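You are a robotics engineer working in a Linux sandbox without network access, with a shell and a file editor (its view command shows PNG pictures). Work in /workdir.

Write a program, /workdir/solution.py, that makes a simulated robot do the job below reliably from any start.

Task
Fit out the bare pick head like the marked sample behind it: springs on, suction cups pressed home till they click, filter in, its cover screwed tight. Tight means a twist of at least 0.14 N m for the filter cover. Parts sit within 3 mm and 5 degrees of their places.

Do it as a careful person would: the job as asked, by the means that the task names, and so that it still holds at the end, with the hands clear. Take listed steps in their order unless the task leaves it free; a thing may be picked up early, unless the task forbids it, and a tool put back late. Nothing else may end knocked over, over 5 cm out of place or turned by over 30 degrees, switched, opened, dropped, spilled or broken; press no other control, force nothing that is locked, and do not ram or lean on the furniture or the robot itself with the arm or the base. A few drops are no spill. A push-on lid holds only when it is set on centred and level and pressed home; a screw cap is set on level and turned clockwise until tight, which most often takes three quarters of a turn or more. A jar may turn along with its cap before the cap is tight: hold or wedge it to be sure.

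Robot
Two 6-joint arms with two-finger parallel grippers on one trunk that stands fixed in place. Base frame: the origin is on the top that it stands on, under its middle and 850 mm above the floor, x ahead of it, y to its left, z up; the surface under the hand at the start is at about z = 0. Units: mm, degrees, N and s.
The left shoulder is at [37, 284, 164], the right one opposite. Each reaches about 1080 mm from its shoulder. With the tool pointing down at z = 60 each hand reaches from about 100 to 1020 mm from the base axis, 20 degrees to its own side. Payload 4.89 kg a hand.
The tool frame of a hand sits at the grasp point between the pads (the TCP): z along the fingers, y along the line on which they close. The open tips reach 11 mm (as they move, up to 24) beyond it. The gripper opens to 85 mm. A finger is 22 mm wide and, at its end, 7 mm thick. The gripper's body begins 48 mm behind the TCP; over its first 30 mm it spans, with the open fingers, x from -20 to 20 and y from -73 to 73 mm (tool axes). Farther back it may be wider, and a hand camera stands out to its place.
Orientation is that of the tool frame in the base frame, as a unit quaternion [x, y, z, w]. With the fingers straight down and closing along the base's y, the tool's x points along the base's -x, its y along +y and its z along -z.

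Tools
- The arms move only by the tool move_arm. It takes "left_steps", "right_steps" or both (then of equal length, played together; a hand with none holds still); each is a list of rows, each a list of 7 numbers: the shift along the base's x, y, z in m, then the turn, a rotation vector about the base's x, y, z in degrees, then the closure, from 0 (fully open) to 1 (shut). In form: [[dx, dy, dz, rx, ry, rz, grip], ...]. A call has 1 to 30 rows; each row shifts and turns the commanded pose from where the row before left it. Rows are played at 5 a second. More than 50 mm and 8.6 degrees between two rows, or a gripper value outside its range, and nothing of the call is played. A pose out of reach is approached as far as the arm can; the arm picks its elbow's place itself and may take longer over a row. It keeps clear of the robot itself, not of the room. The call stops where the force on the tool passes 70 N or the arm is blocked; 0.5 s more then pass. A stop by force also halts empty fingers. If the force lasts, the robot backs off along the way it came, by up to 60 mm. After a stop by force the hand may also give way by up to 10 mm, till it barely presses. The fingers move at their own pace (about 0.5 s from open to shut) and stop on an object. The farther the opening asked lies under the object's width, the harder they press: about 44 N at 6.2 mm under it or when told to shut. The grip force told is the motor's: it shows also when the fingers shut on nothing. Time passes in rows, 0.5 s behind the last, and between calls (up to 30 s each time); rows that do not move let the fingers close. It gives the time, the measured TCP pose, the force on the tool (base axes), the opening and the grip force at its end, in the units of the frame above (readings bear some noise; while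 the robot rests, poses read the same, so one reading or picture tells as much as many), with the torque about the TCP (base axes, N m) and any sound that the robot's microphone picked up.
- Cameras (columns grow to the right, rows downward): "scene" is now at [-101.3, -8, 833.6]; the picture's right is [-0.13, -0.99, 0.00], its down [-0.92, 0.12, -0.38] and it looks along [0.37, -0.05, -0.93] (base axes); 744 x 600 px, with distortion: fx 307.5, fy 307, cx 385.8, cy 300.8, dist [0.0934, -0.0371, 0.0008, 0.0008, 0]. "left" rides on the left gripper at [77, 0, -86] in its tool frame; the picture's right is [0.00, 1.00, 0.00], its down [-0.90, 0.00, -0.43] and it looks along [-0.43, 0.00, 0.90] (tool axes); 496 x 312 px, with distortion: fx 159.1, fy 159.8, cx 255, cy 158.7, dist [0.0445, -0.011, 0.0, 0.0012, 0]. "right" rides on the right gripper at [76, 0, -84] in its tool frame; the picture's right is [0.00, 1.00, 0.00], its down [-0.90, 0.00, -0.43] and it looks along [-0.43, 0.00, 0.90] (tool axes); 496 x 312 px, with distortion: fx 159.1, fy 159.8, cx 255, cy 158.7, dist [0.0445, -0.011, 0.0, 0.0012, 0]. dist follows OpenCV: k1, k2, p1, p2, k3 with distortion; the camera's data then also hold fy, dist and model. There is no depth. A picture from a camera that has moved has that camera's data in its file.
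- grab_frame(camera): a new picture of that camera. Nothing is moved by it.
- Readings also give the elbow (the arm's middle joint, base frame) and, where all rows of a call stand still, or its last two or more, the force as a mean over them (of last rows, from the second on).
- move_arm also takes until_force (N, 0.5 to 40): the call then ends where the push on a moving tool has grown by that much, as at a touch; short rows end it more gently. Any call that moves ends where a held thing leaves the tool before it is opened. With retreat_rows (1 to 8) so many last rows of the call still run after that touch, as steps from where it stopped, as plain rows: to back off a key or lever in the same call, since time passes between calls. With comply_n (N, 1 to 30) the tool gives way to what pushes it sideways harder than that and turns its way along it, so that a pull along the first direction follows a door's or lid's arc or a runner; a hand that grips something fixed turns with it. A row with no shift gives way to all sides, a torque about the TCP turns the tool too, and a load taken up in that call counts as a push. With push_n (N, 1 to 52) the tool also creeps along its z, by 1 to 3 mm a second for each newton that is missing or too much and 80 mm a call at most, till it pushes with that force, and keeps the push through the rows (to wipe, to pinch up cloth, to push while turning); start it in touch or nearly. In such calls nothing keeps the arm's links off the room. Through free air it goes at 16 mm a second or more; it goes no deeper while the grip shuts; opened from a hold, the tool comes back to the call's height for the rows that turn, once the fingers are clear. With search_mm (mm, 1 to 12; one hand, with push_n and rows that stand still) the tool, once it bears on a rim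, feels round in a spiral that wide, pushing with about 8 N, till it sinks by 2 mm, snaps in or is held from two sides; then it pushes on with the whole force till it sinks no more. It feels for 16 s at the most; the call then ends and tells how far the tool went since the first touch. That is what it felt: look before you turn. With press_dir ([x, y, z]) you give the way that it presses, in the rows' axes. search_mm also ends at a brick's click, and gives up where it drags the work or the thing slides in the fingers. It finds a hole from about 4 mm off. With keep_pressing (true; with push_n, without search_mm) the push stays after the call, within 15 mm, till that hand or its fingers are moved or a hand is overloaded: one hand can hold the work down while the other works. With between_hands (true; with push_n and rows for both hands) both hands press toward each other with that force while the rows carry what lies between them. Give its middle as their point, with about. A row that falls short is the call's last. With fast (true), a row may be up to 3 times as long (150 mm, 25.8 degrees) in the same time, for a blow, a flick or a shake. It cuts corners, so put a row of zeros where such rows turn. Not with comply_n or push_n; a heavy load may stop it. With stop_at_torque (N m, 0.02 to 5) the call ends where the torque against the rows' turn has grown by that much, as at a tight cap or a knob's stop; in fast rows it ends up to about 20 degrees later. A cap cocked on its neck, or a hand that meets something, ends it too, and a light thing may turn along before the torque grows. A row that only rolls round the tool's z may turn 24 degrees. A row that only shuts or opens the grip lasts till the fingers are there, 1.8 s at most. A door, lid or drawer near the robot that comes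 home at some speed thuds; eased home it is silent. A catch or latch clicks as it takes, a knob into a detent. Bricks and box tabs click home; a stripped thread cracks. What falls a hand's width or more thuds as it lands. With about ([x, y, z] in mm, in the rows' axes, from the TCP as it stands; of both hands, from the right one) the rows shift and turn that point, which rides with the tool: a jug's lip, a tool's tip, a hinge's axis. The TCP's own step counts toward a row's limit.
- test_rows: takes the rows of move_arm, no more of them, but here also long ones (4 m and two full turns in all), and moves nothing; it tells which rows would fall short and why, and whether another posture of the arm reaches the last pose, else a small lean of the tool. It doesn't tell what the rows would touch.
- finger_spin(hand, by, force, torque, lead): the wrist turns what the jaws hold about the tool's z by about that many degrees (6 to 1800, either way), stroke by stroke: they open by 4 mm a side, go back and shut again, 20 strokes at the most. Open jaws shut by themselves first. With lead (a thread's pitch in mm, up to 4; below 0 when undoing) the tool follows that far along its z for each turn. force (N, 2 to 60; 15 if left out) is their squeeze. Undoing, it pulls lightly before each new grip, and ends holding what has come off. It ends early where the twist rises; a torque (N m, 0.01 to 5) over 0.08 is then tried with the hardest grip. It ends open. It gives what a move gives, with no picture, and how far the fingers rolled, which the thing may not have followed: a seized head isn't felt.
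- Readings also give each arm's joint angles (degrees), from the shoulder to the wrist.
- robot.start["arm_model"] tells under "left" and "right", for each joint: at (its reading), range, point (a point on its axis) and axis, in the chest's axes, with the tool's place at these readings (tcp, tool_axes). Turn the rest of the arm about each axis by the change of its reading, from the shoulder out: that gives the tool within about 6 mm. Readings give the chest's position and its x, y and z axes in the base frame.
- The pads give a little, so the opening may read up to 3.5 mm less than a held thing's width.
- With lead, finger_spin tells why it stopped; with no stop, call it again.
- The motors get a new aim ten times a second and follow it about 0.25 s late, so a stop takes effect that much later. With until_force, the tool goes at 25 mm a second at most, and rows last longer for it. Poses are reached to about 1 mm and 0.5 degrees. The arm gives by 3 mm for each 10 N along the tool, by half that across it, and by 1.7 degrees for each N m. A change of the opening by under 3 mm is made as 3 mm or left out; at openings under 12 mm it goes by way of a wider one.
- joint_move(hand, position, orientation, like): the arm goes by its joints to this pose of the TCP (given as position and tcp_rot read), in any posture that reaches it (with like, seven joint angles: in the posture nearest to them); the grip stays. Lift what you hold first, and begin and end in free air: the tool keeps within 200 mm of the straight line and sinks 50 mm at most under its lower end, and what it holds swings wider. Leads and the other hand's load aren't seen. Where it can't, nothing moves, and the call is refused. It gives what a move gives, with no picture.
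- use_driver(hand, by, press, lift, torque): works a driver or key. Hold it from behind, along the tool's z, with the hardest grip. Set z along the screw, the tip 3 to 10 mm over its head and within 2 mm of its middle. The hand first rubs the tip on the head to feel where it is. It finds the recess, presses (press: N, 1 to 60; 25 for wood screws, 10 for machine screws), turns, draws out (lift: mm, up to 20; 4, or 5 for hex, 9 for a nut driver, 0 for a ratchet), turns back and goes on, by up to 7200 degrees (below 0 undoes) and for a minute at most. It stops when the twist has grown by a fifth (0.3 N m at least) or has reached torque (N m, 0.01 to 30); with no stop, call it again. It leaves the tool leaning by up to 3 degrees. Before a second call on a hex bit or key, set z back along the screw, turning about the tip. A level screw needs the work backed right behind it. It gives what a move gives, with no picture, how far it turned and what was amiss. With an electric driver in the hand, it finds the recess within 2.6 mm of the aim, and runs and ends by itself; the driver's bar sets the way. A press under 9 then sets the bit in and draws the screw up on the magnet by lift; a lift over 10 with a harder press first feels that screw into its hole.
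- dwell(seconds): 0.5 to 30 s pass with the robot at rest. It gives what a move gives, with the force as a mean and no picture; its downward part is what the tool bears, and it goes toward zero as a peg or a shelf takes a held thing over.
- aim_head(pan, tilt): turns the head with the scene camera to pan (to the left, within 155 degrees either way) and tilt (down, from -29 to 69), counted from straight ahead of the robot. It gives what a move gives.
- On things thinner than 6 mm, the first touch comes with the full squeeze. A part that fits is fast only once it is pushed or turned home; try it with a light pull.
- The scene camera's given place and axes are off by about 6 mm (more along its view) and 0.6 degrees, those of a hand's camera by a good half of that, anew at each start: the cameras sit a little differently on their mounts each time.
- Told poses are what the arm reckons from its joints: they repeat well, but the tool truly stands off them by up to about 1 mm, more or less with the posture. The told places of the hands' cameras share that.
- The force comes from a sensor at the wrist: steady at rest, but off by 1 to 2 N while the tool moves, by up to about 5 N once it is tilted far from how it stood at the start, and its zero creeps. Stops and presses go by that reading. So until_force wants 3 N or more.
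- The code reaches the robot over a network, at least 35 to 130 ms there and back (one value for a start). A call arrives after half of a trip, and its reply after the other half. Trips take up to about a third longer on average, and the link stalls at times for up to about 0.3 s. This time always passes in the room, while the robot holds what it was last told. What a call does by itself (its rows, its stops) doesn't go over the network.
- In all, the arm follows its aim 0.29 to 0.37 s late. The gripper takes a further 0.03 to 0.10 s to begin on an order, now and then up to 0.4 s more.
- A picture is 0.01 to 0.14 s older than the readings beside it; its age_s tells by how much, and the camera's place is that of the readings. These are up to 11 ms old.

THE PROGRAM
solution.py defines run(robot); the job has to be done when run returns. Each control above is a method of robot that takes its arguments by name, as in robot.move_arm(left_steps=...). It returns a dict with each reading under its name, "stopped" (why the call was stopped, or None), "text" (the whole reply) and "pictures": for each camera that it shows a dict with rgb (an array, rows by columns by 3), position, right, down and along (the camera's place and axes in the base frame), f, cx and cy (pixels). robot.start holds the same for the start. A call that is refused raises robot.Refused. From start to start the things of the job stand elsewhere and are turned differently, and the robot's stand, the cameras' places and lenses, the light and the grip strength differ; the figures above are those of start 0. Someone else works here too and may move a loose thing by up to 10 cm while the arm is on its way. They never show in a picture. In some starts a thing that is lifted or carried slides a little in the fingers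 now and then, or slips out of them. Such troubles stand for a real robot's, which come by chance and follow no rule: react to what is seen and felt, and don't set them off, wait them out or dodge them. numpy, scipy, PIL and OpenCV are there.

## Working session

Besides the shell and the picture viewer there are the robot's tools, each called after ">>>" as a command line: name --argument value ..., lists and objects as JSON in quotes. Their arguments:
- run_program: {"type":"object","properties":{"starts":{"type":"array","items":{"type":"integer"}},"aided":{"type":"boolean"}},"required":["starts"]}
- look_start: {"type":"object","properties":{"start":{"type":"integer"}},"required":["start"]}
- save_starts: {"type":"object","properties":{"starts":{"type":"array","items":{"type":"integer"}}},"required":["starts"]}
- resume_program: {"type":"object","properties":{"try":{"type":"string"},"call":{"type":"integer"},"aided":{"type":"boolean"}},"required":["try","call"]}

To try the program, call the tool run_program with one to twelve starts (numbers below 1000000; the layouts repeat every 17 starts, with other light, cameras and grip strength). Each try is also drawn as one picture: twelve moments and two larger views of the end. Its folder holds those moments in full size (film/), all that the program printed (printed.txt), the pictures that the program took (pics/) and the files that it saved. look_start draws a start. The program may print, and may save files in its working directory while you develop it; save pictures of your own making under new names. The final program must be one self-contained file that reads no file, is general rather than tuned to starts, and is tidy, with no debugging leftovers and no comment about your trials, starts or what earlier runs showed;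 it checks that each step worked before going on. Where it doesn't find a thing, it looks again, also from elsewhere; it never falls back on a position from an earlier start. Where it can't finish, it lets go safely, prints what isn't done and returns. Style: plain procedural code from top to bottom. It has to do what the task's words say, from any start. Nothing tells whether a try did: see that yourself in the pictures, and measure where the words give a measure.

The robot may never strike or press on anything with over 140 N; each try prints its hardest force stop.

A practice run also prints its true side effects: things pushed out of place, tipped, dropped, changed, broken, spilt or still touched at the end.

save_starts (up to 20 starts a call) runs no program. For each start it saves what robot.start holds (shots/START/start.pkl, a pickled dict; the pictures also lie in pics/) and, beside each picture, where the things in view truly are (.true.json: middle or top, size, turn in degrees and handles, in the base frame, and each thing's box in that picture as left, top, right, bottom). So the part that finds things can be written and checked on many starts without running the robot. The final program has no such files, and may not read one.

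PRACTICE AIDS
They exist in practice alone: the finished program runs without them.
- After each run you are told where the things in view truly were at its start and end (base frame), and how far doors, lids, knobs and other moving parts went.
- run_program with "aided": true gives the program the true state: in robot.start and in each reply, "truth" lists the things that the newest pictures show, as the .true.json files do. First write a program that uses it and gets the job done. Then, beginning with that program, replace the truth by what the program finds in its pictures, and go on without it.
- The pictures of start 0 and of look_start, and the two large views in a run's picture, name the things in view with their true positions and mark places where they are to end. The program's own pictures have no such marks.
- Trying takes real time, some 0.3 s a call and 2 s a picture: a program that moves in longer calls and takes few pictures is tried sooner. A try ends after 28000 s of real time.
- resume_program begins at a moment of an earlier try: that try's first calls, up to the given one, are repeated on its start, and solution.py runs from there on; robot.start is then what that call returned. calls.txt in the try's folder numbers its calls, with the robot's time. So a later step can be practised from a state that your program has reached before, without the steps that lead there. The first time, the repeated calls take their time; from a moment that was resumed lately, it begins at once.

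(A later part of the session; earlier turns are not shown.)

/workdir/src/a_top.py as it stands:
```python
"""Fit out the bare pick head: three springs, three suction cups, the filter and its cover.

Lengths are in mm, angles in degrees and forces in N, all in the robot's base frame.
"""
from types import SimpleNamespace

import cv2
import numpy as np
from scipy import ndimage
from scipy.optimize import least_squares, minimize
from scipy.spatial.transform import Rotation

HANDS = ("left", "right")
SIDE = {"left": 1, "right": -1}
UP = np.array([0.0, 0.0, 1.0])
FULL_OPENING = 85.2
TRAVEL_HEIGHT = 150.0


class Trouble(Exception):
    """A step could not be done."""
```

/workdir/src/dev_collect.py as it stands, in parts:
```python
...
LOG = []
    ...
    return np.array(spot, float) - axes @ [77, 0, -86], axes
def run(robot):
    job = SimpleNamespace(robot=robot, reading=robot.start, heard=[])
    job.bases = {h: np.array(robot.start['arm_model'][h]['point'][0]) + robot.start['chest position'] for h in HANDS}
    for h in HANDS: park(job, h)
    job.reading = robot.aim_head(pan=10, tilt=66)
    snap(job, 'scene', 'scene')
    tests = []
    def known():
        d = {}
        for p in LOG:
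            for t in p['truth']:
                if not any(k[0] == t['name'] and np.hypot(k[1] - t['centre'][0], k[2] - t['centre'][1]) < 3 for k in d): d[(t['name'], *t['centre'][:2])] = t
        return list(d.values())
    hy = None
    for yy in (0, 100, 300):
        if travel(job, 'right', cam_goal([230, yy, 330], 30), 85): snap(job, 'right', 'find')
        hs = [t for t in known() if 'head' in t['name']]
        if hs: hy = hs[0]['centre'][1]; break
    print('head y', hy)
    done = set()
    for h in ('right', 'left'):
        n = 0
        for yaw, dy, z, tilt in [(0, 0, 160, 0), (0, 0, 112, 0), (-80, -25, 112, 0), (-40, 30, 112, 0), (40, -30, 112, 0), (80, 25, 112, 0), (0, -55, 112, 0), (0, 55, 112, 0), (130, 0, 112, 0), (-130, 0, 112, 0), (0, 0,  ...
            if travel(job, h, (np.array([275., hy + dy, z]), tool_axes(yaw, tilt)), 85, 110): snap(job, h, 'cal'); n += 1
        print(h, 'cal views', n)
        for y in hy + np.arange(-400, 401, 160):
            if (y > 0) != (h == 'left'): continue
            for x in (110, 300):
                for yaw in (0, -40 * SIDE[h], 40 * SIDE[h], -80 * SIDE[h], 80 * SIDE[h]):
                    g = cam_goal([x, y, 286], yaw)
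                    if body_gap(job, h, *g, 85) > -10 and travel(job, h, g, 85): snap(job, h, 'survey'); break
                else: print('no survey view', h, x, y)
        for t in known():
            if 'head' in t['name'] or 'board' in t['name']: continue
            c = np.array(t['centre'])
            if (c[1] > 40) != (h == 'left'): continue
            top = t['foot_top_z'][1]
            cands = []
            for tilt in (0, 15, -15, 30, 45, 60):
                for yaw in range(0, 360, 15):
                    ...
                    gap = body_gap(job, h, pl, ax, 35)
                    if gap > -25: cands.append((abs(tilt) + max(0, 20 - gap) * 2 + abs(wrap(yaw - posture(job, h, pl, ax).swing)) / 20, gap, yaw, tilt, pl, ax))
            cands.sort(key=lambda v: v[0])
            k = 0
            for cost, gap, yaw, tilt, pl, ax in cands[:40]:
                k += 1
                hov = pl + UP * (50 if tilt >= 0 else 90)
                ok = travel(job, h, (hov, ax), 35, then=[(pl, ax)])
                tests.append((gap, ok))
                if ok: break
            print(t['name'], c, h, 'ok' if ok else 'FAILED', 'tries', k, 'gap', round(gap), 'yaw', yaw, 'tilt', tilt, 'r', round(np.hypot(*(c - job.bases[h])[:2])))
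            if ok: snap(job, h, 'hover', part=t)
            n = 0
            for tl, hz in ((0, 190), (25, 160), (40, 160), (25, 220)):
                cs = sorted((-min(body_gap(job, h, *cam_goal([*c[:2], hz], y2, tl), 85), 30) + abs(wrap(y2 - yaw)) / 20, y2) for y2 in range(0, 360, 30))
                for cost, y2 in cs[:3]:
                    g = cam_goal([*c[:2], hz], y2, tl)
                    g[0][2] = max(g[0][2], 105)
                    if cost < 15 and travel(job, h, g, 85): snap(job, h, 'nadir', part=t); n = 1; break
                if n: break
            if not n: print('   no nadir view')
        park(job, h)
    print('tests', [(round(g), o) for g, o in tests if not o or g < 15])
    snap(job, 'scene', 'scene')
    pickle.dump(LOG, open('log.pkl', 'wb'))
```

```bash
cd /workdir && ls runs/011_start12 runs/011_start12/pics | head -70; head -40 runs/011_start12/calls.txt | cut -c1-260
```

```text
runs/011_start12:
calls.txt
film
film.png
log.pkl
pics
printed.txt
solution.py

runs/011_start12/pics:
000_left.json
000_left.png
000_right.json
000_right.png
000_scene.json
000_scene.png
007_scene.json
007_scene.png
011_right.json
011_right.png
014_right.json
014_right.png
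023_right.json
023_right.png
031_right.json
031_right.png
034_right.json
034_right.png
038_right.json
038_right.png
042_right.json
042_right.png
050_left.json
050_left.png
053_left.json
053_left.png
056_left.json
056_left.png
060_left.json
060_left.png
063_left.json
063_left.png
067_left.json
067_left.png
070_left.json
070_left.png
074_left.json
074_left.png
078_left.json
078_left.png
083_left.json
083_left.png
087_left.json
087_left.png
090_left.json
090_left.png
094_left.json
094_left.png
097_left.json
097_left.png
100_left.json
100_left.png
104_left.json
104_left.png
108_left.json
108_left.png
112_left.json
112_left.png
115_left.json
115_left.png
1 0.1 s test_rows
2 2.8 s move_arm
3 2.9 s test_rows
4 9.1 s move_arm
5 10.6 s aim_head
6 10.6 s grab_frame
7 10.7 s test_rows
8 16.2 s move_arm
9 16.2 s grab_frame
10 16.3 s test_rows
11 17.6 s move_arm
12 17.6 s grab_frame
13 17.7 s test_rows
14 17.7 s test_rows
15 17.8 s test_rows
16 17.8 s test_rows
17 17.9 s test_rows
18 17.9 s test_rows
19 18.0 s test_rows
20 19.6 s move_arm
21 19.7 s grab_frame
22 19.8 s test_rows
23 19.8 s test_rows
24 19.9 s test_rows
25 19.9 s test_rows
26 20.0 s test_rows
27 22.6 s move_arm
28 22.7 s grab_frame
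29 22.8 s test_rows
30 24.6 s move_arm
31 24.7 s grab_frame
32 24.8 s test_rows
33 30.5 s move_arm
34 30.6 s grab_frame
35 30.6 s test_rows
36 35.7 s move_arm
37 35.8 s grab_frame
38 35.8 s test_rows
39 42.5 s move_arm
40 43.5 s move_arm
```

View /workdir/runs/011_start12/film.png

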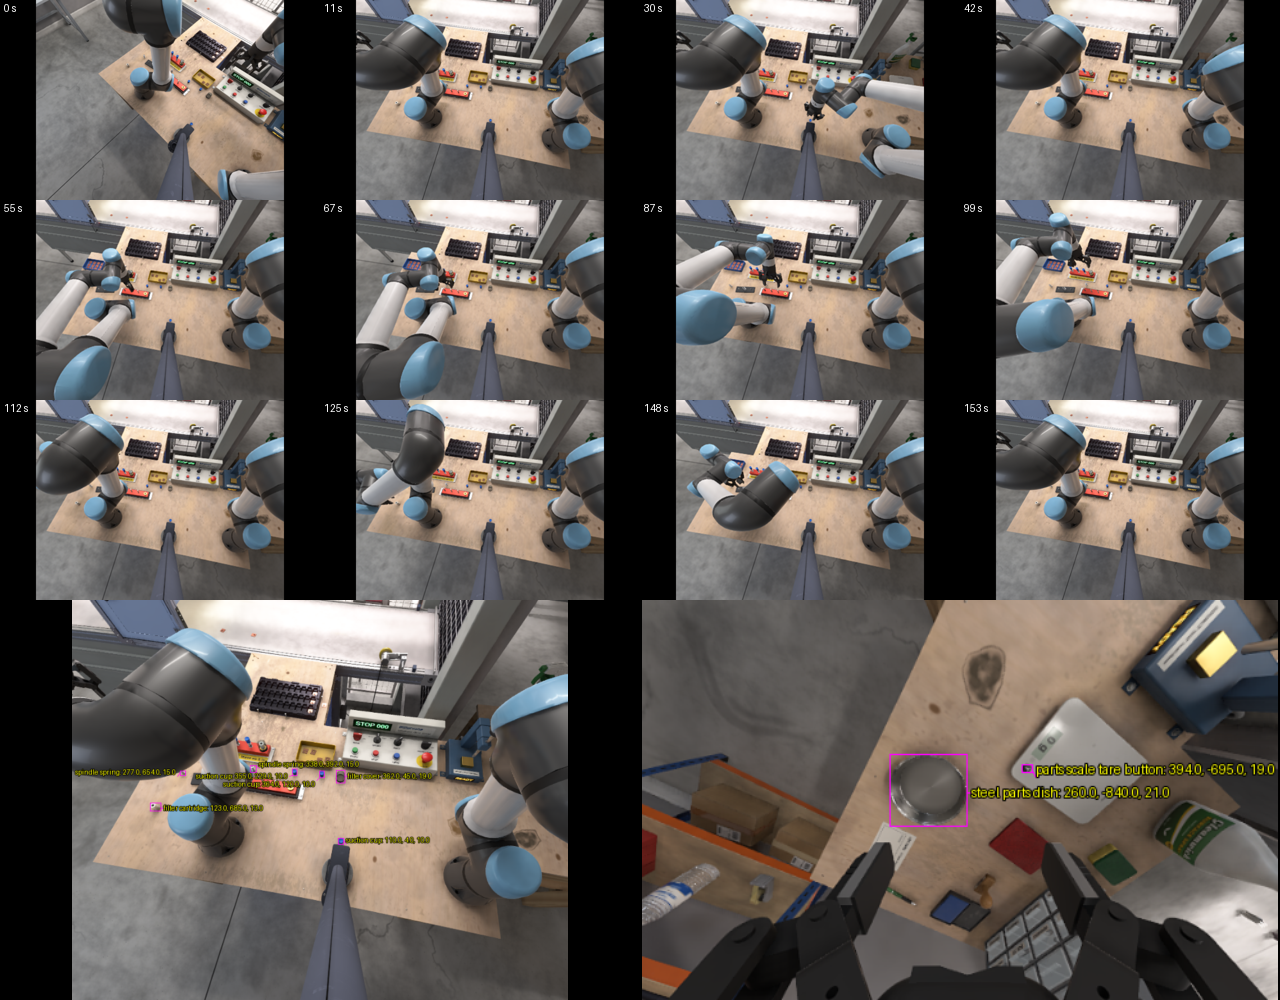

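```bash
cd /workdir && python3 -c "
import pickle,numpy as np
np.set_printoptions(suppress=True,precision=1)
L=pickle.load(open('runs/011_start12/log.pkl','rb'))
for p in L: print(p['hand'],p['tag'],np.array(p['position']), p.get('tool',[0])[0])
s=pickle.load(open('shots/12/start.pkl','rb'))
print(s['arm_model']['left']['point'][0], s['arm_model']['right']['point'][0], s['chest position'], s['chest axes'])
"; cat sheet.py
```

```text
scene scene [-99.2  10.8 835.6] 0
right find [231.    1.2 330.9] [296.6  38.8 243.8]
right find [230.4 100.9 330.7] [296.9 138.4 243.7]
right cal [198.1 245.4 198.4] [274.9 244.6 112. ]
right survey [110.2 -99.8 287.4] [186.9 -99.9 200.6]
right survey [301.7 -99.7 287.4] [ 378.2 -100.6  200.3]
right hover [196.9 -45.6 185.2] [112.8   2.2 121.3]
right nadir [111.4   5.  192.3] [177.   42.8 105. ]
left cal [198.  300.1 244. ] [275.  300.  158.3]
left cal [199.1 299.9 199.1] [274.9 300.1 112.6]
left cal [261.9 350.5 197.4] [275.9 274.5 111.8]
left cal [216.8 380.5 197.8] [274.8 330.5 111.5]
left cal [215.7 220.8 197.6] [274.4 269.5 111.7]
left cal [262.3 250.3 198.5] [274.7 325.5 112.2]
left cal [198.8 244.3 197.2] [275.6 244.6 111.4]
left cal [198.2 355.  198.2] [274.9 354.6 112.1]
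left cal [324.8 241.4 198.1] [275.8 300.1 111.9]
left cal [324.2 359.7 197.1] [274.5 300.4 111.6]
left cal [242.3 300.7 246.4] [275.4 300.5 135.9]
left survey [109.6  59.8 285.4] [186.3  60.  199.6]
left survey [301.8  61.2 286.8] [378.   60.4 199.9]
left survey [109.2 219.6 285.1] [186.4 219.3 199.8]
left survey [300.4 221.6 286.1] [377.1 221.2 200.3]
left survey [299.6 379.9 285.3] [376.5 379.4 199.6]
left survey [111.7 540.  285.8] [169.8 589.7 199.7]
left survey [301.3 539.5 286.6] [377.  540.  199.9]
left survey [109.3 699.6 285. ] [186.8 699.6 200. ]
left survey [301.2 700.2 286.2] [377.3 699.7 199.8]
left hover [256.5 580.4 177.9] [276.9 654.6  92. ]
left nadir [279.1 654.2 191.3] [316.  720.8 105. ]
left hover [270.4 353.7 176.5] [337.3 391.5  90.9]
left nadir [338.7 392.6 190.8] [404.6 431.1 104.9]
left hover [142.6 609.9 172.9] [122.8 684.2  87.1]
left nadir [123.9 685.9 190.7] [123.3 762.1 104.6]
left hover [281.3 249.2 168.4] [354.9 229.   82.1]
left nadir [354.7 228.7 190.9] [431.9 229.4 105.2]
left hover [298.6 158.8 167.9] [364.3 119.9  81.6]
left nadir [364.6 120.6 190.9] [430.8  81.7 105.3]
left hover [295.5  83.1 186.3] [361.7  44.9  99.9]
left nadir [362.3  45.1 189.9] [428.8   6.  104.7]
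left hover [231.9 474.8 185.1] [269.2 541.2  99.2]
left nadir [268.6 541.3 190.8] [306.9 607.3 105. ]
scene scene [-99.2  10.9 835.6] 0
[60.0, 420.0, 0.0] [60.0, -420.0, 0.0] [0.1, -0.1, 164.2] [[1.0, -0.0002, 0.0], [0.0002, 1.0, 0.0], [0.0, 0.0, 1.0]]
import sys, cv2, glob, numpy as np, os
# usage: sheet.py run out scale cols x0 y0 x1 y1 ids...
run, out, s, cols = sys.argv[1], sys.argv[2], float(sys.argv[3]), int(sys.argv[4])
x0,y0,x1,y1 = map(int, sys.argv[5:9])
ims=[]
for i in sys.argv[9:]:
    f = sorted(glob.glob(f'{run}/pics/{int(i):03d}_*.png'))[0]
    im = cv2.resize(cv2.imread(f)[y0:y1,x0:x1], None, fx=s, fy=s, interpolation=cv2.INTER_CUBIC)
    cv2.putText(im, os.path.basename(f)[:-4], (4,16), 0, 0.55, (0,255,0), 2)
    ims.append(im)
while len(ims)%cols: ims.append(ims[0]*0)
cv2.imwrite(out, np.vstack([np.hstack(ims[i:i+cols]) for i in range(0,len(ims),cols)]))
```

>>> run_program --starts '[0,1,2,3,5,6,7,8]' --aided true

```text
start 0: the program ran to its end; ended at 168 s after 201 calls; force stops 0; side effects: none; picture: runs/012_start0/film.png
truly, at the start (base frame, mm): spindle spring middle [135.0, 232.0, 23.0], turned -55.0 degrees; spindle spring middle [165.0, 177.0, 23.0], turned 103.0 degrees; filter cartridge middle [410.0, -25.0, 13.0], turned -93.0 degrees; suction cup middle [123.0, -98.0, 10.0], turned 52.0 degrees; suction cup middle [127.0, -205.0, 10.0], turned -121.0 degrees; filter cover middle [283.0, -234.0, 19.0], turned -87.0 degrees; main switch middle [528.0, -295.0, 66.0], turned to 90.0 degrees (shut 0.0, open 90.0); start button middle [462.0, -295.0, 62.0], slid to -0.0 (shut 0.0, open 4.0); speed dial middle [528.0, -375.0, 66.0], turned to 0.0 degrees (shut -60.0, open 60.0); yellow rework tray middle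 [450.0, -140.0, 14.0], turned -90.0 degrees; tarnished contact middle [465.0, -125.0, 5.0], turned 80.0 degrees; stop button middle [462.0, -375.0, 62.0], slid to -0.0 (shut 0.0, open 4.0); tarnished contact middle [438.0, -189.0, 5.0], turned 86.0 degrees; copper contact middle [500.0, 354.0, 5.0], turned 81.0 degrees; tarnished contact middle [430.0, -157.0, 5.0], turned -90.0 degrees; tarnished contact middle [465.0, -91.0, 5.0], turned -95.0 degrees
truly, at the end (base frame, mm): spindle spring middle [110.0, 269.0, 23.0], turned -55.0 degrees; spindle spring middle [135.0, 232.0, 23.0], turned -55.0 degrees; spindle spring middle [165.0, 177.0, 23.0], turned 103.0 degrees; filter cartridge middle [410.0, -25.0, 13.0], turned -93.0 degrees; suction cup middle [123.0, -98.0, 10.0], turned 52.0 degrees; suction cup middle [127.0, -205.0, 10.0], turned -121.0 degrees; suction cup middle [96.0, -289.0, 10.0], turned 163.0 degrees; filter cover middle [283.0, -234.0, 19.0], turned -87.0 degrees; emergency stop middle [460.0, -560.0, 78.0], slid to 0.0 (shut 0.0, open 8.0); hood lamp switch middle [528.0, -560.0, 66.0], turned to 90.0 degrees (shut 0.0, open 90.0); parts scale tare button middle [394.0, -995.0, 19.0], slid to -0.0 (shut 0.0, open 2.0); zero button middle [462.0, -455.0, 62.0], slid to -0.0 (shut 0.0, open 4.0); parts scale middle [480.0, -940.0, 9.0], turned -90.0 degrees
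truly, parts that move: main switch turns from 0 (shut) to 90 (open) degrees: 90 at the start, 90 to 90 on the way, 90 at the end; start button slides from 0 (shut) to 4 (open) mm: -0 at the start, -0 to -0 on the way, -0 at the end; speed dial turns from -60 (shut) to 60 (open) degrees: 0 at the start, 0 to 0 on the way, 0 at the end; stop button slides from 0 (shut) to 4 (open) mm: -0 at the start, -0 to -0 on the way, -0 at the end; emergency stop slides from 0 (shut) to 8 (open) mm: 0 at the start, 0 to 0 on the way, 0 at the end; hood lamp switch turns from 0 (shut) to 90 (open) degrees: 90 at the start, 90 to 90 on the way, 90 at the end; zero button slides from 0 (shut) to 4 (open) mm: -0 at the start, -0 to -0 on the way, -0 at the end; direction switch turns from -45 (shut) to 45 (open) degrees: 45 at the start, 45 to 45 on the way, 45 at the end
head y 0.0
right cal views 10
no survey view right 110 -400.0
filter cartridge [410. -25.  13.] right ok tries 1 gap 244 yaw 30 tilt 0 r 528
suction cup [123. -98.  10.] right ok tries 1 gap 28 yaw 60 tilt 0 r 328
suction cup [ 127. -205.   10.] right ok tries 23 gap 49 yaw 30 tilt 15 r 225
suction cup [  96. -289.   10.] right ok tries 3 gap 24 yaw 75 tilt 30 r 136
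filter cover [ 283. -234.   19.] right ok tries 1 gap 83 yaw 15 tilt 0 r 290
left cal views 10
no survey view left 110 400.0
spindle spring [110. 269.  23.] left ok tries 8 gap 45 yaw 120 tilt -15 r 159
spindle spring [135. 232.  23.] left ok tries 19 gap 24 yaw 330 tilt 15 r 203
spindle spring [165. 177.  23.] left ok tries 1 gap 62 yaw 330 tilt 0 r 265
tests [(22, False), (22, False), (22, False), (22, False), (22, False), (22, False), (22, False), (22, False), (22, False), (22, False), (22, False), (22, False), (22, False), (22, False), (22, False), (22, False), (22, False), (22, False), (22, False), (22, False), (22, False), (22, False), (19, False), (18, False), (22, False), (31, False), (25, False), (25, False), (34, False), (41, False), (46, False), (22, False), (22, False), (22, False), (20, False), (22, False), (22, False), (22, False), (22, False), (22, False), (22, False), (22, False), (22, False), (22, False), (22, False), (22, False), (22, False), (22, False), (22, False)]

start 1: the program ran to its end; ended at 158 s after 160 calls; force stops 0; side effects: none; picture: runs/012_start1/film.png
truly, at the start (base frame, mm): spindle spring middle [249.0, 404.0, 15.0], turned -76.0 degrees; spindle spring middle [300.0, 289.0, 23.0], turned -85.0 degrees; spindle spring middle [293.0, 241.0, 23.0], turned 44.0 degrees; filter cartridge middle [116.0, 220.0, 13.0], turned 110.0 degrees; suction cup middle [176.0, -160.0, 10.0], turned -90.0 degrees; suction cup middle [318.0, -220.0, 10.0], turned -71.0 degrees; suction cup middle [237.0, -124.0, 10.0], turned -97.0 degrees; filter cover middle [353.0, -81.0, 19.0], turned -92.0 degrees; main switch middle [528.0, -245.0, 66.0], turned to 90.0 degrees (shut 0.0, open 90.0); start button middle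 [462.0, -245.0, 62.0], slid to -0.0 (shut 0.0, open 4.0); tarnished contact middle [465.0, -75.0, 5.0], turned 80.0 degrees; copper contact middle [500.0, 404.0, 5.0], turned 81.0 degrees; tarnished contact middle [465.0, -41.0, 5.0], turned -95.0 degrees; copper contact middle [470.0, 404.0, 5.0], turned 97.0 degrees; yellow rework tray middle [450.0, -90.0, 14.0], turned -90.0 degrees; copper contact middle [500.0, 438.0, 5.0], turned -95.0 degrees
truly, at the end (base frame, mm): spindle spring middle [249.0, 404.0, 15.0], turned -76.0 degrees; spindle spring middle [300.0, 289.0, 23.0], turned -85.0 degrees; spindle spring middle [293.0, 241.0, 23.0], turned 44.0 degrees; filter cartridge middle [116.0, 220.0, 13.0], turned 110.0 degrees; suction cup middle [176.0, -160.0, 10.0], turned -90.0 degrees; suction cup middle [318.0, -220.0, 10.0], turned -71.0 degrees; suction cup middle [237.0, -124.0, 10.0], turned -97.0 degrees; filter cover middle [353.0, -81.0, 19.0], turned -92.0 degrees; emergency stop middle [460.0, -510.0, 78.0], slid to 0.0 (shut 0.0, open 8.0); parts scale tare button middle [394.0, -945.0, 19.0], slid to -0.0 (shut 0.0, open 2.0); parts scale middle [480.0, -890.0, 9.0], turned -90.0 degrees; hood lamp switch middle [528.0, -510.0, 66.0], turned to 90.0 degrees (shut 0.0, open 90.0); copper contact middle [470.0, 506.0, 5.0], turned -80.0 degrees; copper contact middle [440.0, 471.0, 5.0], turned 86.0 degrees
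truly, parts that move: main switch turns from 0 (shut) to 90 (open) degrees: 90 at the start, 90 to 90 on the way, 90 at the end; start button slides from 0 (shut) to 4 (open) mm: -0 at the start, -0 to -0 on the way, -0 at the end; emergency stop slides from 0 (shut) to 8 (open) mm: 0 at the start, 0 to 0 on the way, 0 at the end; hood lamp switch turns from 0 (shut) to 90 (open) degrees: 90 at the start, 90 to 90 on the way, 90 at the end; stop button slides from 0 (shut) to 4 (open) mm: -0 at the start, -0 to -0 on the way, -0 at the end; zero button slides from 0 (shut) to 4 (open) mm: -0 at the start, -0 to -0 on the way, -0 at the end; speed dial turns from -60 (shut) to 60 (open) degrees: 0 at the start, 0 to 0 on the way, 0 at the end; direction switch turns from -45 (shut) to 45 (open) degrees: 45 at the start, 45 to 45 on the way, 45 at the end
head y 50.0
right cal views 10
no survey view right 110 -350.0
suction cup [ 176. -160.   10.] right ok tries 1 gap 68 yaw 45 tilt 0 r 285
suction cup [ 318. -220.   10.] right ok tries 1 gap 103 yaw 15 tilt 0 r 326
suction cup [ 237. -124.   10.] right ok tries 1 gap 118 yaw 30 tilt 0 r 345
filter cover [353. -81.  19.] right ok tries 1 gap 200 yaw 30 tilt 0 r 448
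left cal views 10
no survey view left 110 450.0
spindle spring [300. 289.  23.] left ok tries 1 gap 69 yaw 0 tilt 0 r 273
spindle spring [293. 241.  23.] left ok tries 1 gap 85 yaw 345 tilt 0 r 294
filter cartridge [116. 220.  13.] left ok tries 8 gap 27 yaw 330 tilt 15 r 208
spindle spring [249. 404.  15.] left ok tries 1 gap 24 yaw 15 tilt 15 r 190
tests [(14, False), (14, False), (14, False), (14, False), (14, False), (14, False), (14, False)]

start 2: the program ran to its end; ended at 166 s after 197 calls; force stops 0; side effects: none; picture: runs/012_start2/film.png
truly, at the start (base frame, mm): spindle spring middle [202.0, 248.0, 23.0], turned -91.0 degrees; spindle spring middle [204.0, 169.0, 23.0], turned 138.0 degrees; spindle spring middle [123.0, 49.0, 15.0], turned 18.0 degrees; filter cartridge middle [341.0, -47.0, 13.0], turned 27.0 degrees; suction cup middle [149.0, -114.0, 10.0], turned 137.0 degrees; suction cup middle [120.0, -193.0, 10.0], turned -127.0 degrees; suction cup middle [196.0, -287.0, 10.0], turned -79.0 degrees; filter cover middle [334.0, -191.0, 19.0], turned -156.0 degrees; main switch middle [528.0, -295.0, 66.0], turned to 90.0 degrees (shut 0.0, open 90.0); start button middle [462.0, -295.0, 62.0], slid to -0.0 (shut 0.0, open 4.0); speed dial middle [528.0, -375.0, 66.0], turned to 0.0 degrees (shut -60.0, open 60.0); stop button middle [462.0, -375.0, 62.0], slid to -0.0 (shut 0.0, open 4.0); direction switch middle [528.0, -455.0, 66.0], turned to 45.0 degrees (shut -45.0, open 45.0); tarnished contact middle [438.0, -189.0, 5.0], turned 86.0 degrees; yellow rework tray middle [450.0, -140.0, 14.0], turned -90.0 degrees; tarnished contact middle [465.0, -125.0, 5.0], turned 80.0 degrees
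truly, at the end (base frame, mm): spindle spring middle [202.0, 248.0, 23.0], turned -91.0 degrees; spindle spring middle [204.0, 169.0, 23.0], turned 138.0 degrees; spindle spring middle [123.0, 49.0, 15.0], turned 18.0 degrees; filter cartridge middle [341.0, -47.0, 13.0], turned 27.0 degrees; suction cup middle [149.0, -114.0, 10.0], turned 137.0 degrees; suction cup middle [120.0, -193.0, 10.0], turned -127.0 degrees; suction cup middle [196.0, -287.0, 10.0], turned -79.0 degrees; filter cover middle [334.0, -191.0, 19.0], turned -156.0 degrees; emergency stop middle [460.0, -560.0, 78.0], slid to 0.0 (shut 0.0, open 8.0); hood lamp switch middle [528.0, -560.0, 66.0], turned to 90.0 degrees (shut 0.0, open 90.0); parts scale tare button middle [394.0, -995.0, 19.0], slid to -0.0 (shut 0.0, open 2.0); zero button middle [462.0, -455.0, 62.0], slid to -0.0 (shut 0.0, open 4.0); parts scale middle [480.0, -940.0, 9.0], turned -90.0 degrees
truly, parts that move: main switch turns from 0 (shut) to 90 (open) degrees: 90 at the start, 90 to 90 on the way, 90 at the end; start button slides from 0 (shut) to 4 (open) mm: -0 at the start, -0 to -0 on the way, -0 at the end; speed dial turns from -60 (shut) to 60 (open) degrees: 0 at the start, 0 to 0 on the way, 0 at the end; stop button slides from 0 (shut) to 4 (open) mm: -0 at the start, -0 to -0 on the way, -0 at the end; direction switch turns from -45 (shut) to 45 (open) degrees: 45 at the start, 45 to 45 on the way, 45 at the end; emergency stop slides from 0 (shut) to 8 (open) mm: 0 at the start, 0 to 0 on the way, 0 at the end; hood lamp switch turns from 0 (shut) to 90 (open) degrees: 90 at the start, 90 to 90 on the way, 90 at the end; zero button slides from 0 (shut) to 4 (open) mm: -0 at the start, -0 to -0 on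 the way, -0 at the end
head y 0.0
right cal views 10
no survey view right 110 -400.0
filter cartridge [341. -47.  13.] right ok tries 1 gap 191 yaw 30 tilt 0 r 467
suction cup [ 149. -114.   10.] right ok tries 1 gap 59 yaw 45 tilt 0 r 319
suction cup [ 120. -193.   10.] right ok tries 24 gap 67 yaw 45 tilt 15 r 235
suction cup [ 196. -287.   10.] right ok tries 1 gap 31 yaw 30 tilt 15 r 190
filter cover [ 334. -191.   19.] right ok tries 1 gap 134 yaw 15 tilt 0 r 357
left cal views 10
no survey view left 110 400.0
spindle spring [202. 248.  23.] left ok tries 24 gap 49 yaw 345 tilt 15 r 223
spindle spring [204. 169.  23.] left ok tries 1 gap 81 yaw 330 tilt 0 r 289
spindle spring [123.  49.  15.] left ok tries 1 gap 26 yaw 240 tilt 0 r 376
tests [(29, False), (29, False), (29, False), (29, False), (29, False), (29, False), (29, False), (29, False), (29, False), (29, False), (29, False), (29, False), (29, False), (29, False), (29, False), (29, False), (29, False), (29, False), (29, False), (29, False), (29, False), (29, False), (29, False), (20, False), (23, False), (23, False), (32, False), (31, False), (34, False), (34, False), (34, False), (34, False), (34, False), (34, False), (34, False), (34, False), (34, False), (34, False), (34, False), (34, False), (34, False), (34, False), (34, False), (34, False), (34, False), (34, False)]

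start 3: the program ran to its end; ended at 154 s after 161 calls; force stops 0; side effects: none; picture: runs/012_start3/film.png
truly, at the start (base frame, mm): spindle spring middle [257.0, 447.0, 15.0], turned 155.0 degrees; spindle spring middle [146.0, 291.0, 23.0], turned 32.0 degrees; spindle spring middle [135.0, 195.0, 23.0], turned -91.0 degrees; filter cartridge middle [361.0, 389.0, 13.0], turned 165.0 degrees; suction cup middle [115.0, -43.0, 10.0], turned -96.0 degrees; suction cup middle [221.0, -132.0, 10.0], turned -93.0 degrees; suction cup middle [301.0, -121.0, 10.0], turned -72.0 degrees; filter cover middle [352.0, -179.0, 19.0], turned -25.0 degrees; bare pick head middle [275.0, 50.0, 37.0], turned -90.0 degrees; tarnished contact middle [465.0, -41.0, 5.0], turned -95.0 degrees; yellow rework tray middle [450.0, -90.0, 14.0], turned -90.0 degrees; tarnished contact middle [465.0, -75.0, 5.0], turned 80.0 degrees; tarnished contact middle [430.0, -107.0, 5.0], turned -90.0 degrees; tarnished contact middle [438.0, -139.0, 5.0], turned 86.0 degrees; start button middle [462.0, -245.0, 62.0], slid to -0.0 (shut 0.0, open 4.0); main switch middle [528.0, -245.0, 66.0], turned to 90.0 degrees (shut 0.0, open 90.0)
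truly, at the end (base frame, mm): spindle spring middle [146.0, 291.0, 23.0], turned 32.0 degrees; spindle spring middle [135.0, 195.0, 23.0], turned -91.0 degrees; filter cartridge middle [361.0, 389.0, 13.0], turned 165.0 degrees; suction cup middle [115.0, -43.0, 10.0], turned -96.0 degrees; suction cup middle [221.0, -132.0, 10.0], turned -93.0 degrees; suction cup middle [301.0, -121.0, 10.0], turned -72.0 degrees; filter cover middle [352.0, -179.0, 19.0], turned -25.0 degrees; emergency stop middle [460.0, -510.0, 78.0], slid to 0.0 (shut 0.0, open 8.0); parts scale tare button middle [394.0, -945.0, 19.0], slid to -0.0 (shut 0.0, open 2.0); parts scale middle [480.0, -890.0, 9.0], turned -90.0 degrees; hood lamp switch middle [528.0, -510.0, 66.0], turned to 90.0 degrees (shut 0.0, open 90.0); copper contact middle [440.0, 503.0, 5.0], turned -84.0 degrees; copper contact middle [470.0, 506.0, 5.0], turned -80.0 degrees; copper contact middle [440.0, 471.0, 5.0], turned 86.0 degrees
truly, parts that move: start button slides from 0 (shut) to 4 (open) mm: -0 at the start, -0 to -0 on the way, -0 at the end; main switch turns from 0 (shut) to 90 (open) degrees: 90 at the start, 90 to 90 on the way, 90 at the end; emergency stop slides from 0 (shut) to 8 (open) mm: 0 at the start, 0 to 0 on the way, 0 at the end; hood lamp switch turns from 0 (shut) to 90 (open) degrees: 90 at the start, 90 to 90 on the way, 90 at the end; stop button slides from 0 (shut) to 4 (open) mm: -0 at the start, -0 to -0 on the way, -0 at the end; zero button slides from 0 (shut) to 4 (open) mm: -0 at the start, -0 to -0 on the way, -0 at the end; speed dial turns from -60 (shut) to 60 (open) degrees: 0 at the start, 0 to 0 on the way, 0 at the end; direction switch turns from -45 (shut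) to 45 (open) degrees: 45 at the start, 45 to 45 on the way, 45 at the end
head y 50.0
right cal views 10
no survey view right 110 -350.0
suction cup [115. -43.  10.] right ok tries 1 gap 19 yaw 135 tilt 0 r 381
suction cup [ 221. -132.   10.] right ok tries 1 gap 106 yaw 30 tilt 0 r 330
suction cup [ 301. -121.   10.] right ok tries 1 gap 149 yaw 30 tilt 0 r 384
filter cover [ 352. -179.   19.] right ok tries 1 gap 151 yaw 15 tilt 0 r 379
left cal views 10
no survey view left 110 450.0
spindle spring [257. 447.  15.] left ok tries 1 gap 21 yaw 45 tilt 15 r 199
spindle spring [146. 291.  23.] left ok tries 11 gap 20 yaw 330 tilt 30 r 155
spindle spring [135. 195.  23.] left ok tries 1 gap 38 yaw 330 tilt 0 r 237
filter cartridge [361. 389.  13.] left ok tries 1 gap 85 yaw 15 tilt 0 r 303
tests [(27, False), (22, False), (22, False), (31, False), (18, False), (38, False), (42, False), (41, False), (33, False), (23, False)]

start 5: the program ran to its end; ended at 153 s after 152 calls; force stops 0; side effects: none; picture: runs/012_start5/film.png
truly, at the start (base frame, mm): spindle spring middle [331.0, 257.0, 23.0], turned -96.0 degrees; spindle spring middle [309.0, 227.0, 23.0], turned -78.0 degrees; spindle spring middle [233.0, 150.0, 15.0], turned -71.0 degrees; filter cartridge middle [150.0, 7.0, 13.0], turned 173.0 degrees; suction cup middle [207.0, -198.0, 10.0], turned -53.0 degrees; suction cup middle [279.0, -241.0, 10.0], turned -82.0 degrees; suction cup middle [262.0, -163.0, 10.0], turned 55.0 degrees; filter cover middle [186.0, -121.0, 19.0], turned -106.0 degrees; main switch middle [528.0, -295.0, 66.0], turned to 90.0 degrees (shut 0.0, open 90.0); start button middle [462.0, -295.0, 62.0], slid to -0.0 (shut 0.0, open 4.0);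 speed dial middle [528.0, -375.0, 66.0], turned to 0.0 degrees (shut -60.0, open 60.0); stop button middle [462.0, -375.0, 62.0], slid to -0.0 (shut 0.0, open 4.0); tarnished contact middle [465.0, -125.0, 5.0], turned 80.0 degrees; yellow rework tray middle [450.0, -140.0, 14.0], turned -90.0 degrees; copper contact middle [675.0, -69.0, 7.0], turned -91.0 degrees; tarnished contact middle [438.0, -189.0, 5.0], turned 86.0 degrees
truly, at the end (base frame, mm): spindle spring middle [331.0, 257.0, 23.0], turned -96.0 degrees; spindle spring middle [309.0, 227.0, 23.0], turned -78.0 degrees; spindle spring middle [233.0, 150.0, 15.0], turned -71.0 degrees; filter cartridge middle [150.0, 7.0, 13.0], turned 173.0 degrees; suction cup middle [207.0, -198.0, 10.0], turned -53.0 degrees; suction cup middle [279.0, -241.0, 10.0], turned -82.0 degrees; suction cup middle [262.0, -163.0, 10.0], turned 55.0 degrees; filter cover middle [186.0, -121.0, 19.0], turned -106.0 degrees; emergency stop middle [460.0, -560.0, 78.0], slid to 0.0 (shut 0.0, open 8.0); hood lamp switch middle [528.0, -560.0, 66.0], turned to 90.0 degrees (shut 0.0, open 90.0); parts scale tare button middle [394.0, -995.0, 19.0], slid to -0.0 (shut 0.0, open 2.0); zero button middle [462.0, -455.0, 62.0], slid to -0.0 (shut 0.0, open 4.0); parts scale middle [480.0, -940.0, 9.0], turned -90.0 degrees
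truly, parts that move: main switch turns from 0 (shut) to 90 (open) degrees: 90 at the start, 90 to 90 on the way, 90 at the end; start button slides from 0 (shut) to 4 (open) mm: -0 at the start, -0 to -0 on the way, -0 at the end; speed dial turns from -60 (shut) to 60 (open) degrees: 0 at the start, 0 to 0 on the way, 0 at the end; stop button slides from 0 (shut) to 4 (open) mm: -0 at the start, -0 to -0 on the way, -0 at the end; emergency stop slides from 0 (shut) to 8 (open) mm: 0 at the start, 0 to 0 on the way, 0 at the end; hood lamp switch turns from 0 (shut) to 90 (open) degrees: 90 at the start, 90 to 90 on the way, 90 at the end; zero button slides from 0 (shut) to 4 (open) mm: -0 at the start, -0 to -0 on the way, -0 at the end; direction switch turns from -45 (shut) to 45 (open) degrees: 45 at the start, 45 to 45 on the way, 45 at the end
head y 0.0
right cal views 10
no survey view right 110 -400.0
filter cartridge [150.   7.  13.] right ok tries 1 gap 31 yaw 60 tilt 0 r 436
suction cup [ 207. -198.   10.] right ok tries 1 gap 53 yaw 30 tilt 0 r 266
suction cup [ 279. -241.   10.] right ok tries 1 gap 67 yaw 15 tilt 0 r 283
suction cup [ 262. -163.   10.] right ok tries 1 gap 103 yaw 30 tilt 0 r 327
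filter cover [ 186. -121.   19.] right ok tries 1 gap 94 yaw 45 tilt 0 r 324
left cal views 10
no survey view left 110 400.0
spindle spring [331. 257.  23.] left ok tries 1 gap 102 yaw 0 tilt 0 r 316
spindle spring [309. 227.  23.] left ok tries 1 gap 101 yaw 345 tilt 0 r 315
spindle spring [233. 150.  15.] left ok tries 1 gap 102 yaw 330 tilt 0 r 321
tests []

start 6: the program ran to its end; ended at 157 s after 171 calls; force stops 0; side effects: none; picture: runs/012_start6/film.png
truly, at the start (base frame, mm): spindle spring middle [138.0, 228.0, 23.0], turned -13.0 degrees; spindle spring middle [172.0, 211.0, 23.0], turned -66.0 degrees; filter cartridge middle [311.0, 3.0, 13.0], turned -19.0 degrees; suction cup middle [138.0, 3.0, 10.0], turned -81.0 degrees; suction cup middle [103.0, -154.0, 10.0], turned -123.0 degrees; suction cup middle [197.0, -271.0, 10.0], turned -85.0 degrees; filter cover middle [264.0, -214.0, 19.0], turned -107.0 degrees; main switch middle [478.0, -245.0, 66.0], turned to 90.0 degrees (shut 0.0, open 90.0); copper contact middle [625.0, -19.0, 7.0], turned -91.0 degrees; tarnished contact middle [415.0, -75.0, 5.0], turned 80.0 degrees; start button middle [412.0, -245.0, 62.0], slid to -0.0 (shut 0.0, open 4.0); tarnished contact middle [415.0, -41.0, 5.0], turned -95.0 degrees; yellow rework tray middle [400.0, -90.0, 14.0], turned -90.0 degrees; tarnished contact middle [380.0, -107.0, 5.0], turned -90.0 degrees; tarnished contact middle [388.0, -139.0, 5.0], turned 86.0 degrees; copper contact middle [450.0, 471.0, 5.0], turned 81.0 degrees
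truly, at the end (base frame, mm): spindle spring middle [102.0, 297.0, 23.0], turned -56.0 degrees; spindle spring middle [138.0, 228.0, 23.0], turned -13.0 degrees; spindle spring middle [172.0, 211.0, 23.0], turned -66.0 degrees; filter cartridge middle [311.0, 3.0, 13.0], turned -19.0 degrees; suction cup middle [138.0, 3.0, 10.0], turned -81.0 degrees; suction cup middle [103.0, -154.0, 10.0], turned -123.0 degrees; suction cup middle [197.0, -271.0, 10.0], turned -85.0 degrees; filter cover middle [264.0, -214.0, 19.0], turned -107.0 degrees; emergency stop middle [410.0, -510.0, 78.0], slid to 0.0 (shut 0.0, open 8.0); parts scale tare button middle [344.0, -945.0, 19.0], slid to -0.0 (shut 0.0, open 2.0); parts scale middle [430.0, -890.0, 9.0], turned -90.0 degrees; hood lamp switch middle [478.0, -510.0, 66.0], turned to 90.0 degrees (shut 0.0, open 90.0); copper contact middle [420.0, 471.0, 5.0], turned 85.0 degrees; zero button middle [412.0, -405.0, 62.0], slid to -0.0 (shut 0.0, open 4.0); blue parts tray middle [420.0, 455.0, 14.0], turned -90.0 degrees
truly, parts that move: main switch turns from 0 (shut) to 90 (open) degrees: 90 at the start, 90 to 90 on the way, 90 at the end; start button slides from 0 (shut) to 4 (open) mm: -0 at the start, -0 to -0 on the way, -0 at the end; speed dial turns from -60 (shut) to 60 (open) degrees: 0 at the start, 0 to 0 on the way, 0 at the end; hood lamp switch turns from 0 (shut) to 90 (open) degrees: 90 at the start, 90 to 90 on the way, 90 at the end; zero button slides from 0 (shut) to 4 (open) mm: -0 at the start, -0 to -0 on the way, -0 at the end; stop button slides from 0 (shut) to 4 (open) mm: -0 at the start, -0 to -0 on the way, -0 at the end; direction switch turns from -45 (shut) to 45 (open) degrees: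 45 at the start, 45 to 45 on the way, 45 at the end; emergency stop slides from 0 (shut) to 8 (open) mm: 0 at the start, 0 to 0 on the way, 0 at the end
head y 50.0
right cal views 10
no survey view right 110 -350.0
filter cartridge [311.   3.  13.] right ok tries 1 gap 157 yaw 45 tilt 0 r 492
suction cup [138.   3.  10.] right ok tries 1 gap 26 yaw 135 tilt 0 r 430
suction cup [ 103. -154.   10.] right ok tries 1 gap 56 yaw 45 tilt 0 r 269
suction cup [ 197. -271.   10.] right ok tries 1 gap 30 yaw 15 tilt 15 r 202
filter cover [ 264. -214.   19.] right ok tries 1 gap 82 yaw 15 tilt 0 r 290
left cal views 10
no survey view left 110 450.0
spindle spring [102. 297.  23.] left ok tries 2 gap 27 yaw 255 tilt 30 r 130
spindle spring [138. 228.  23.] left ok tries 19 gap 29 yaw 330 tilt 15 r 207
spindle spring [172. 211.  23.] left ok tries 1 gap 37 yaw 330 tilt 0 r 237
tests [(26, False), (24, False), (24, False), (24, False), (24, False), (24, False), (24, False), (24, False), (24, False), (24, False), (24, False), (24, False), (24, False), (24, False), (24, False), (24, False), (24, False), (24, False), (24, False)]

start 7: the program ran to its end; ended at 155 s after 197 calls; force stops 0; side effects: none; picture: runs/012_start7/film.png
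truly, at the start (base frame, mm): spindle spring middle [253.0, 354.0, 15.0], turned 110.0 degrees; spindle spring middle [295.0, 236.0, 23.0], turned -74.0 degrees; spindle spring middle [316.0, 151.0, 7.0], turned 16.0 degrees; filter cartridge middle [183.0, 227.0, 13.0], turned 169.0 degrees; suction cup middle [159.0, -126.0, 10.0], turned -59.0 degrees; suction cup middle [259.0, -260.0, 10.0], turned 42.0 degrees; suction cup middle [89.0, -263.0, 10.0], turned -85.0 degrees; filter cover middle [332.0, -207.0, 19.0], turned -99.0 degrees; main switch middle [528.0, -295.0, 66.0], turned to 90.0 degrees (shut 0.0, open 90.0); start button middle [462.0, -295.0, 62.0], slid to -0.0 (shut 0.0, open 4.0); tarnished contact middle [465.0, -125.0, 5.0], turned 80.0 degrees; yellow rework tray middle [450.0, -140.0, 14.0], turned -90.0 degrees; tarnished contact middle [465.0, -91.0, 5.0], turned -95.0 degrees; tarnished contact middle [430.0, -157.0, 5.0], turned -90.0 degrees; tarnished contact middle [438.0, -189.0, 5.0], turned 86.0 degrees; speed dial middle [528.0, -375.0, 66.0], turned to 0.0 degrees (shut -60.0, open 60.0)
truly, at the end (base frame, mm): spindle spring middle [253.0, 354.0, 15.0], turned 110.0 degrees; spindle spring middle [295.0, 236.0, 23.0], turned -74.0 degrees; spindle spring middle [316.0, 151.0, 7.0], turned 16.0 degrees; filter cartridge middle [183.0, 227.0, 13.0], turned 169.0 degrees; suction cup middle [159.0, -126.0, 10.0], turned -59.0 degrees; suction cup middle [259.0, -260.0, 10.0], turned 42.0 degrees; suction cup middle [89.0, -263.0, 10.0], turned -85.0 degrees; filter cover middle [332.0, -207.0, 19.0], turned -99.0 degrees; emergency stop middle [460.0, -560.0, 78.0], slid to 0.0 (shut 0.0, open 8.0); hood lamp switch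 middle [528.0, -560.0, 66.0], turned to 90.0 degrees (shut 0.0, open 90.0); parts scale tare button middle [394.0, -995.0, 19.0], slid to -0.0 (shut 0.0, open 2.0); zero button middle [462.0, -455.0, 62.0], slid to -0.0 (shut 0.0, open 4.0); parts scale middle [480.0, -940.0, 9.0], turned -90.0 degrees
truly, parts that move: main switch turns from 0 (shut) to 90 (open) degrees: 90 at the start, 90 to 90 on the way, 90 at the end; start button slides from 0 (shut) to 4 (open) mm: -0 at the start, -0 to -0 on the way, -0 at the end; speed dial turns from -60 (shut) to 60 (open) degrees: 0 at the start, 0 to 0 on the way, 0 at the end; emergency stop slides from 0 (shut) to 8 (open) mm: 0 at the start, 0 to 0 on the way, 0 at the end; hood lamp switch turns from 0 (shut) to 90 (open) degrees: 90 at the start, 90 to 90 on the way, 90 at the end; zero button slides from 0 (shut) to 4 (open) mm: -0 at the start, -0 to -0 on the way, -0 at the end; stop button slides from 0 (shut) to 4 (open) mm: -0 at the start, -0 to -0 on the way, -0 at the end; direction switch turns from -45 (shut) to 45 (open) degrees: 45 at the start, 45 to 45 on the way, 45 at the end
head y 0.0
right cal views 10
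no survey view right 110 -400.0
suction cup [ 159. -126.   10.] right ok tries 1 gap 74 yaw 45 tilt 0 r 310
suction cup [ 259. -260.   10.] right ok tries 1 gap 44 yaw 0 tilt 0 r 255
suction cup [  89. -263.   10.] right ok tries 10 gap 32 yaw 60 tilt 30 r 159
filter cover [ 332. -207.   19.] right ok tries 1 gap 125 yaw 15 tilt 0 r 345
left cal views 10
no survey view left 110 400.0
spindle spring [253. 354.  15.] left ok tries 17 gap 29 yaw 15 tilt 15 r 204
spindle spring [295. 236.  23.] left ok tries 1 gap 88 yaw 345 tilt 0 r 299
spindle spring [316. 151.   7.] left ok tries 1 gap 137 yaw 330 tilt 0 r 371
filter cartridge [183. 227.  13.] left ok tries 23 gap 53 yaw 345 tilt 15 r 229
tests [(25, False), (19, False), (25, False), (31, False), (34, False), (34, False), (32, False), (16, False), (16, False), (16, False), (16, False), (16, False), (16, False), (16, False), (16, False), (16, False), (16, False), (16, False), (16, False), (16, False), (14, False), (16, False), (16, False), (16, False), (16, False), (28, False), (28, False), (28, False), (28, False), (28, False), (28, False), (28, False), (28, False), (28, False), (28, False), (28, False), (28, False), (28, False), (28, False), (28, False), (28, False), (28, False), (28, False), (28, False), (28, False), (28, False), (28, False)]

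start 8: the program ran to its end; ended at 166 s after 207 calls; force stops 0; side effects: none; picture: runs/012_start8/film.png
truly, at the start (base frame, mm): spindle spring middle [192.0, 263.0, 15.0], turned 158.0 degrees; spindle spring middle [179.0, 153.0, 23.0], turned -74.0 degrees; spindle spring middle [184.0, 101.0, 23.0], turned 10.0 degrees; filter cartridge middle [266.0, 317.0, 13.0], turned -126.0 degrees; suction cup middle [306.0, -218.0, 10.0], turned -68.0 degrees; suction cup middle [97.0, -180.0, 10.0], turned -72.0 degrees; suction cup middle [240.0, -239.0, 10.0], turned -101.0 degrees; filter cover middle [166.0, -189.0, 19.0], turned 68.0 degrees; main switch middle [528.0, -295.0, 66.0], turned to 90.0 degrees (shut 0.0, open 90.0); start button middle [462.0, -295.0, 62.0], slid to -0.0 (shut 0.0, open 4.0); speed dial middle [528.0, -375.0, 66.0], turned to 0.0 degrees (shut -60.0, open 60.0); stop button middle [462.0, -375.0, 62.0], slid to -0.0 (shut 0.0, open 4.0); tarnished contact middle [438.0, -189.0, 5.0], turned 86.0 degrees; direction switch middle [528.0, -455.0, 66.0], turned to 45.0 degrees (shut -45.0, open 45.0); copper contact middle [500.0, 354.0, 5.0], turned 81.0 degrees; yellow rework tray middle [450.0, -140.0, 14.0], turned -90.0 degrees
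truly, at the end (base frame, mm): spindle spring middle [192.0, 263.0, 15.0], turned 158.0 degrees; spindle spring middle [179.0, 153.0, 23.0], turned -74.0 degrees; spindle spring middle [184.0, 101.0, 23.0], turned 10.0 degrees; filter cartridge middle [266.0, 317.0, 13.0], turned -126.0 degrees; suction cup middle [306.0, -218.0, 10.0], turned -68.0 degrees; suction cup middle [97.0, -180.0, 10.0], turned -72.0 degrees; suction cup middle [240.0, -239.0, 10.0], turned -101.0 degrees; filter cover middle [166.0, -189.0, 19.0], turned 68.0 degrees; emergency stop middle [460.0, -560.0, 78.0], slid to 0.0 (shut 0.0, open 8.0); hood lamp switch middle [528.0, -560.0, 66.0], turned to 90.0 degrees (shut 0.0, open 90.0); parts scale tare button middle [394.0, -995.0, 19.0], slid to -0.0 (shut 0.0, open 2.0); zero button middle [462.0, -455.0, 62.0], slid to -0.0 (shut 0.0, open 4.0); parts scale middle [480.0, -940.0, 9.0], turned -90.0 degrees
truly, parts that move: main switch turns from 0 (shut) to 90 (open) degrees: 90 at the start, 90 to 90 on the way, 90 at the end; start button slides from 0 (shut) to 4 (open) mm: -0 at the start, -0 to -0 on the way, -0 at the end; speed dial turns from -60 (shut) to 60 (open) degrees: 0 at the start, 0 to 0 on the way, 0 at the end; stop button slides from 0 (shut) to 4 (open) mm: -0 at the start, -0 to -0 on the way, -0 at the end; direction switch turns from -45 (shut) to 45 (open) degrees: 45 at the start, 45 to 45 on the way, 45 at the end; zero button slides from 0 (shut) to 4 (open) mm: -0 at the start, -0 to -0 on the way, -0 at the end; emergency stop slides from 0 (shut) to 8 (open) mm: 0 at the start, 0 to 0 on the way, 0 at the end; hood lamp switch turns from 0 (shut) to 90 (open) degrees: 90 at the start, 90 to 90 on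 the way, 90 at the end
head y 0.0
right cal views 10
no survey view right 110 -400.0
suction cup [ 306. -218.   10.] right ok tries 1 gap 96 yaw 15 tilt 0 r 318
suction cup [  97. -180.   10.] right ok tries 17 gap 35 yaw 285 tilt 0 r 243
suction cup [ 240. -239.   10.] right ok tries 1 gap 44 yaw 15 tilt 0 r 255
filter cover [ 166. -189.   19.] right ok tries 1 gap 55 yaw 30 tilt 0 r 254
left cal views 10
no survey view left 110 400.0
spindle spring [192. 263.  15.] left ok tries 19 gap 30 yaw 345 tilt 15 r 205
spindle spring [179. 153.  23.] left ok tries 1 gap 83 yaw 315 tilt 0 r 292
spindle spring [184. 101.  23.] left ok tries 1 gap 83 yaw 315 tilt 0 r 342
filter cartridge [266. 317.  13.] left ok tries 24 gap 54 yaw 15 tilt 15 r 230
tests [(35, False), (35, False), (35, False), (35, False), (35, False), (35, False), (35, False), (35, False), (35, False), (35, False), (35, False), (35, False), (35, False), (35, False), (35, False), (35, False), (16, False), (16, False), (16, False), (16, False), (16, False), (16, False), (16, False), (16, False), (16, False), (16, False), (15, False), (16, False), (16, False), (16, False), (16, False), (16, False), (16, False), (16, False), (29, False), (29, False), (29, False), (29, False), (29, False), (29, False), (29, False), (29, False), (29, False), (29, False), (29, False), (29, False), (29, False), (29, False), (29, False), (29, False), (29, False), (29, False), (29, False), (29, False), (29, False), (29, False), (29, False)]
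```

```bash
cd /workdir && python3 - <<'E'
s=open('src/dev_collect.py').read()
s=s.replace("    print('tests', [(round(g), o) for g, o in tests if not o or g < 15])\n","")
s=s.replace("pickle.dump(LOG, open('log.pkl', 'wb'))","pickle.dump(LOG, open('log.pkl', 'wb')); pickle.dump(tests, open('tests.pkl', 'wb'))")
s=s.replace("tests.append((gap, ok))","tests.append((gap, ok, h, pl, ax, TXT[-1] if TXT else ''))")
s=s.replace("def run(robot):\n","TXT = []\ndef run(robot):\n    tr = robot.test_rows\n    class W:\n        def __getattr__(s, n): return getattr(robot0, n)\n        def test_rows(s, **k):\n            r = tr(**k); TXT.append(r['text']); return r\n    robot0 = robot; robot = W()\n")
s=s.replace("if hs: hy = hs[0]['centre'][1]; break","if hs: hx, hy = hs[0]['centre'][:2]; break")
s=s.replace("np.array([275., hy + dy, z])","np.array([hx, hy + dy, z])")
s=s.replace("            print(t['name'], c, h, 'ok'","            if k > 1 or tilt: print(t['name'], c, h, 'ok'")
s=s.replace("else: print('no survey view', h, x, y)","")
s=s.replace("print('head y', hy)","print('head', hx, hy)")
open('src/dev_collect.py','w').write(s)
E
cat src/a_top.py src/b_motion.py src/dev_collect.py > solution.py; python3 -c "import ast;ast.parse(open('/workdir/solution.py').read())"
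```

```text
(no output)
```

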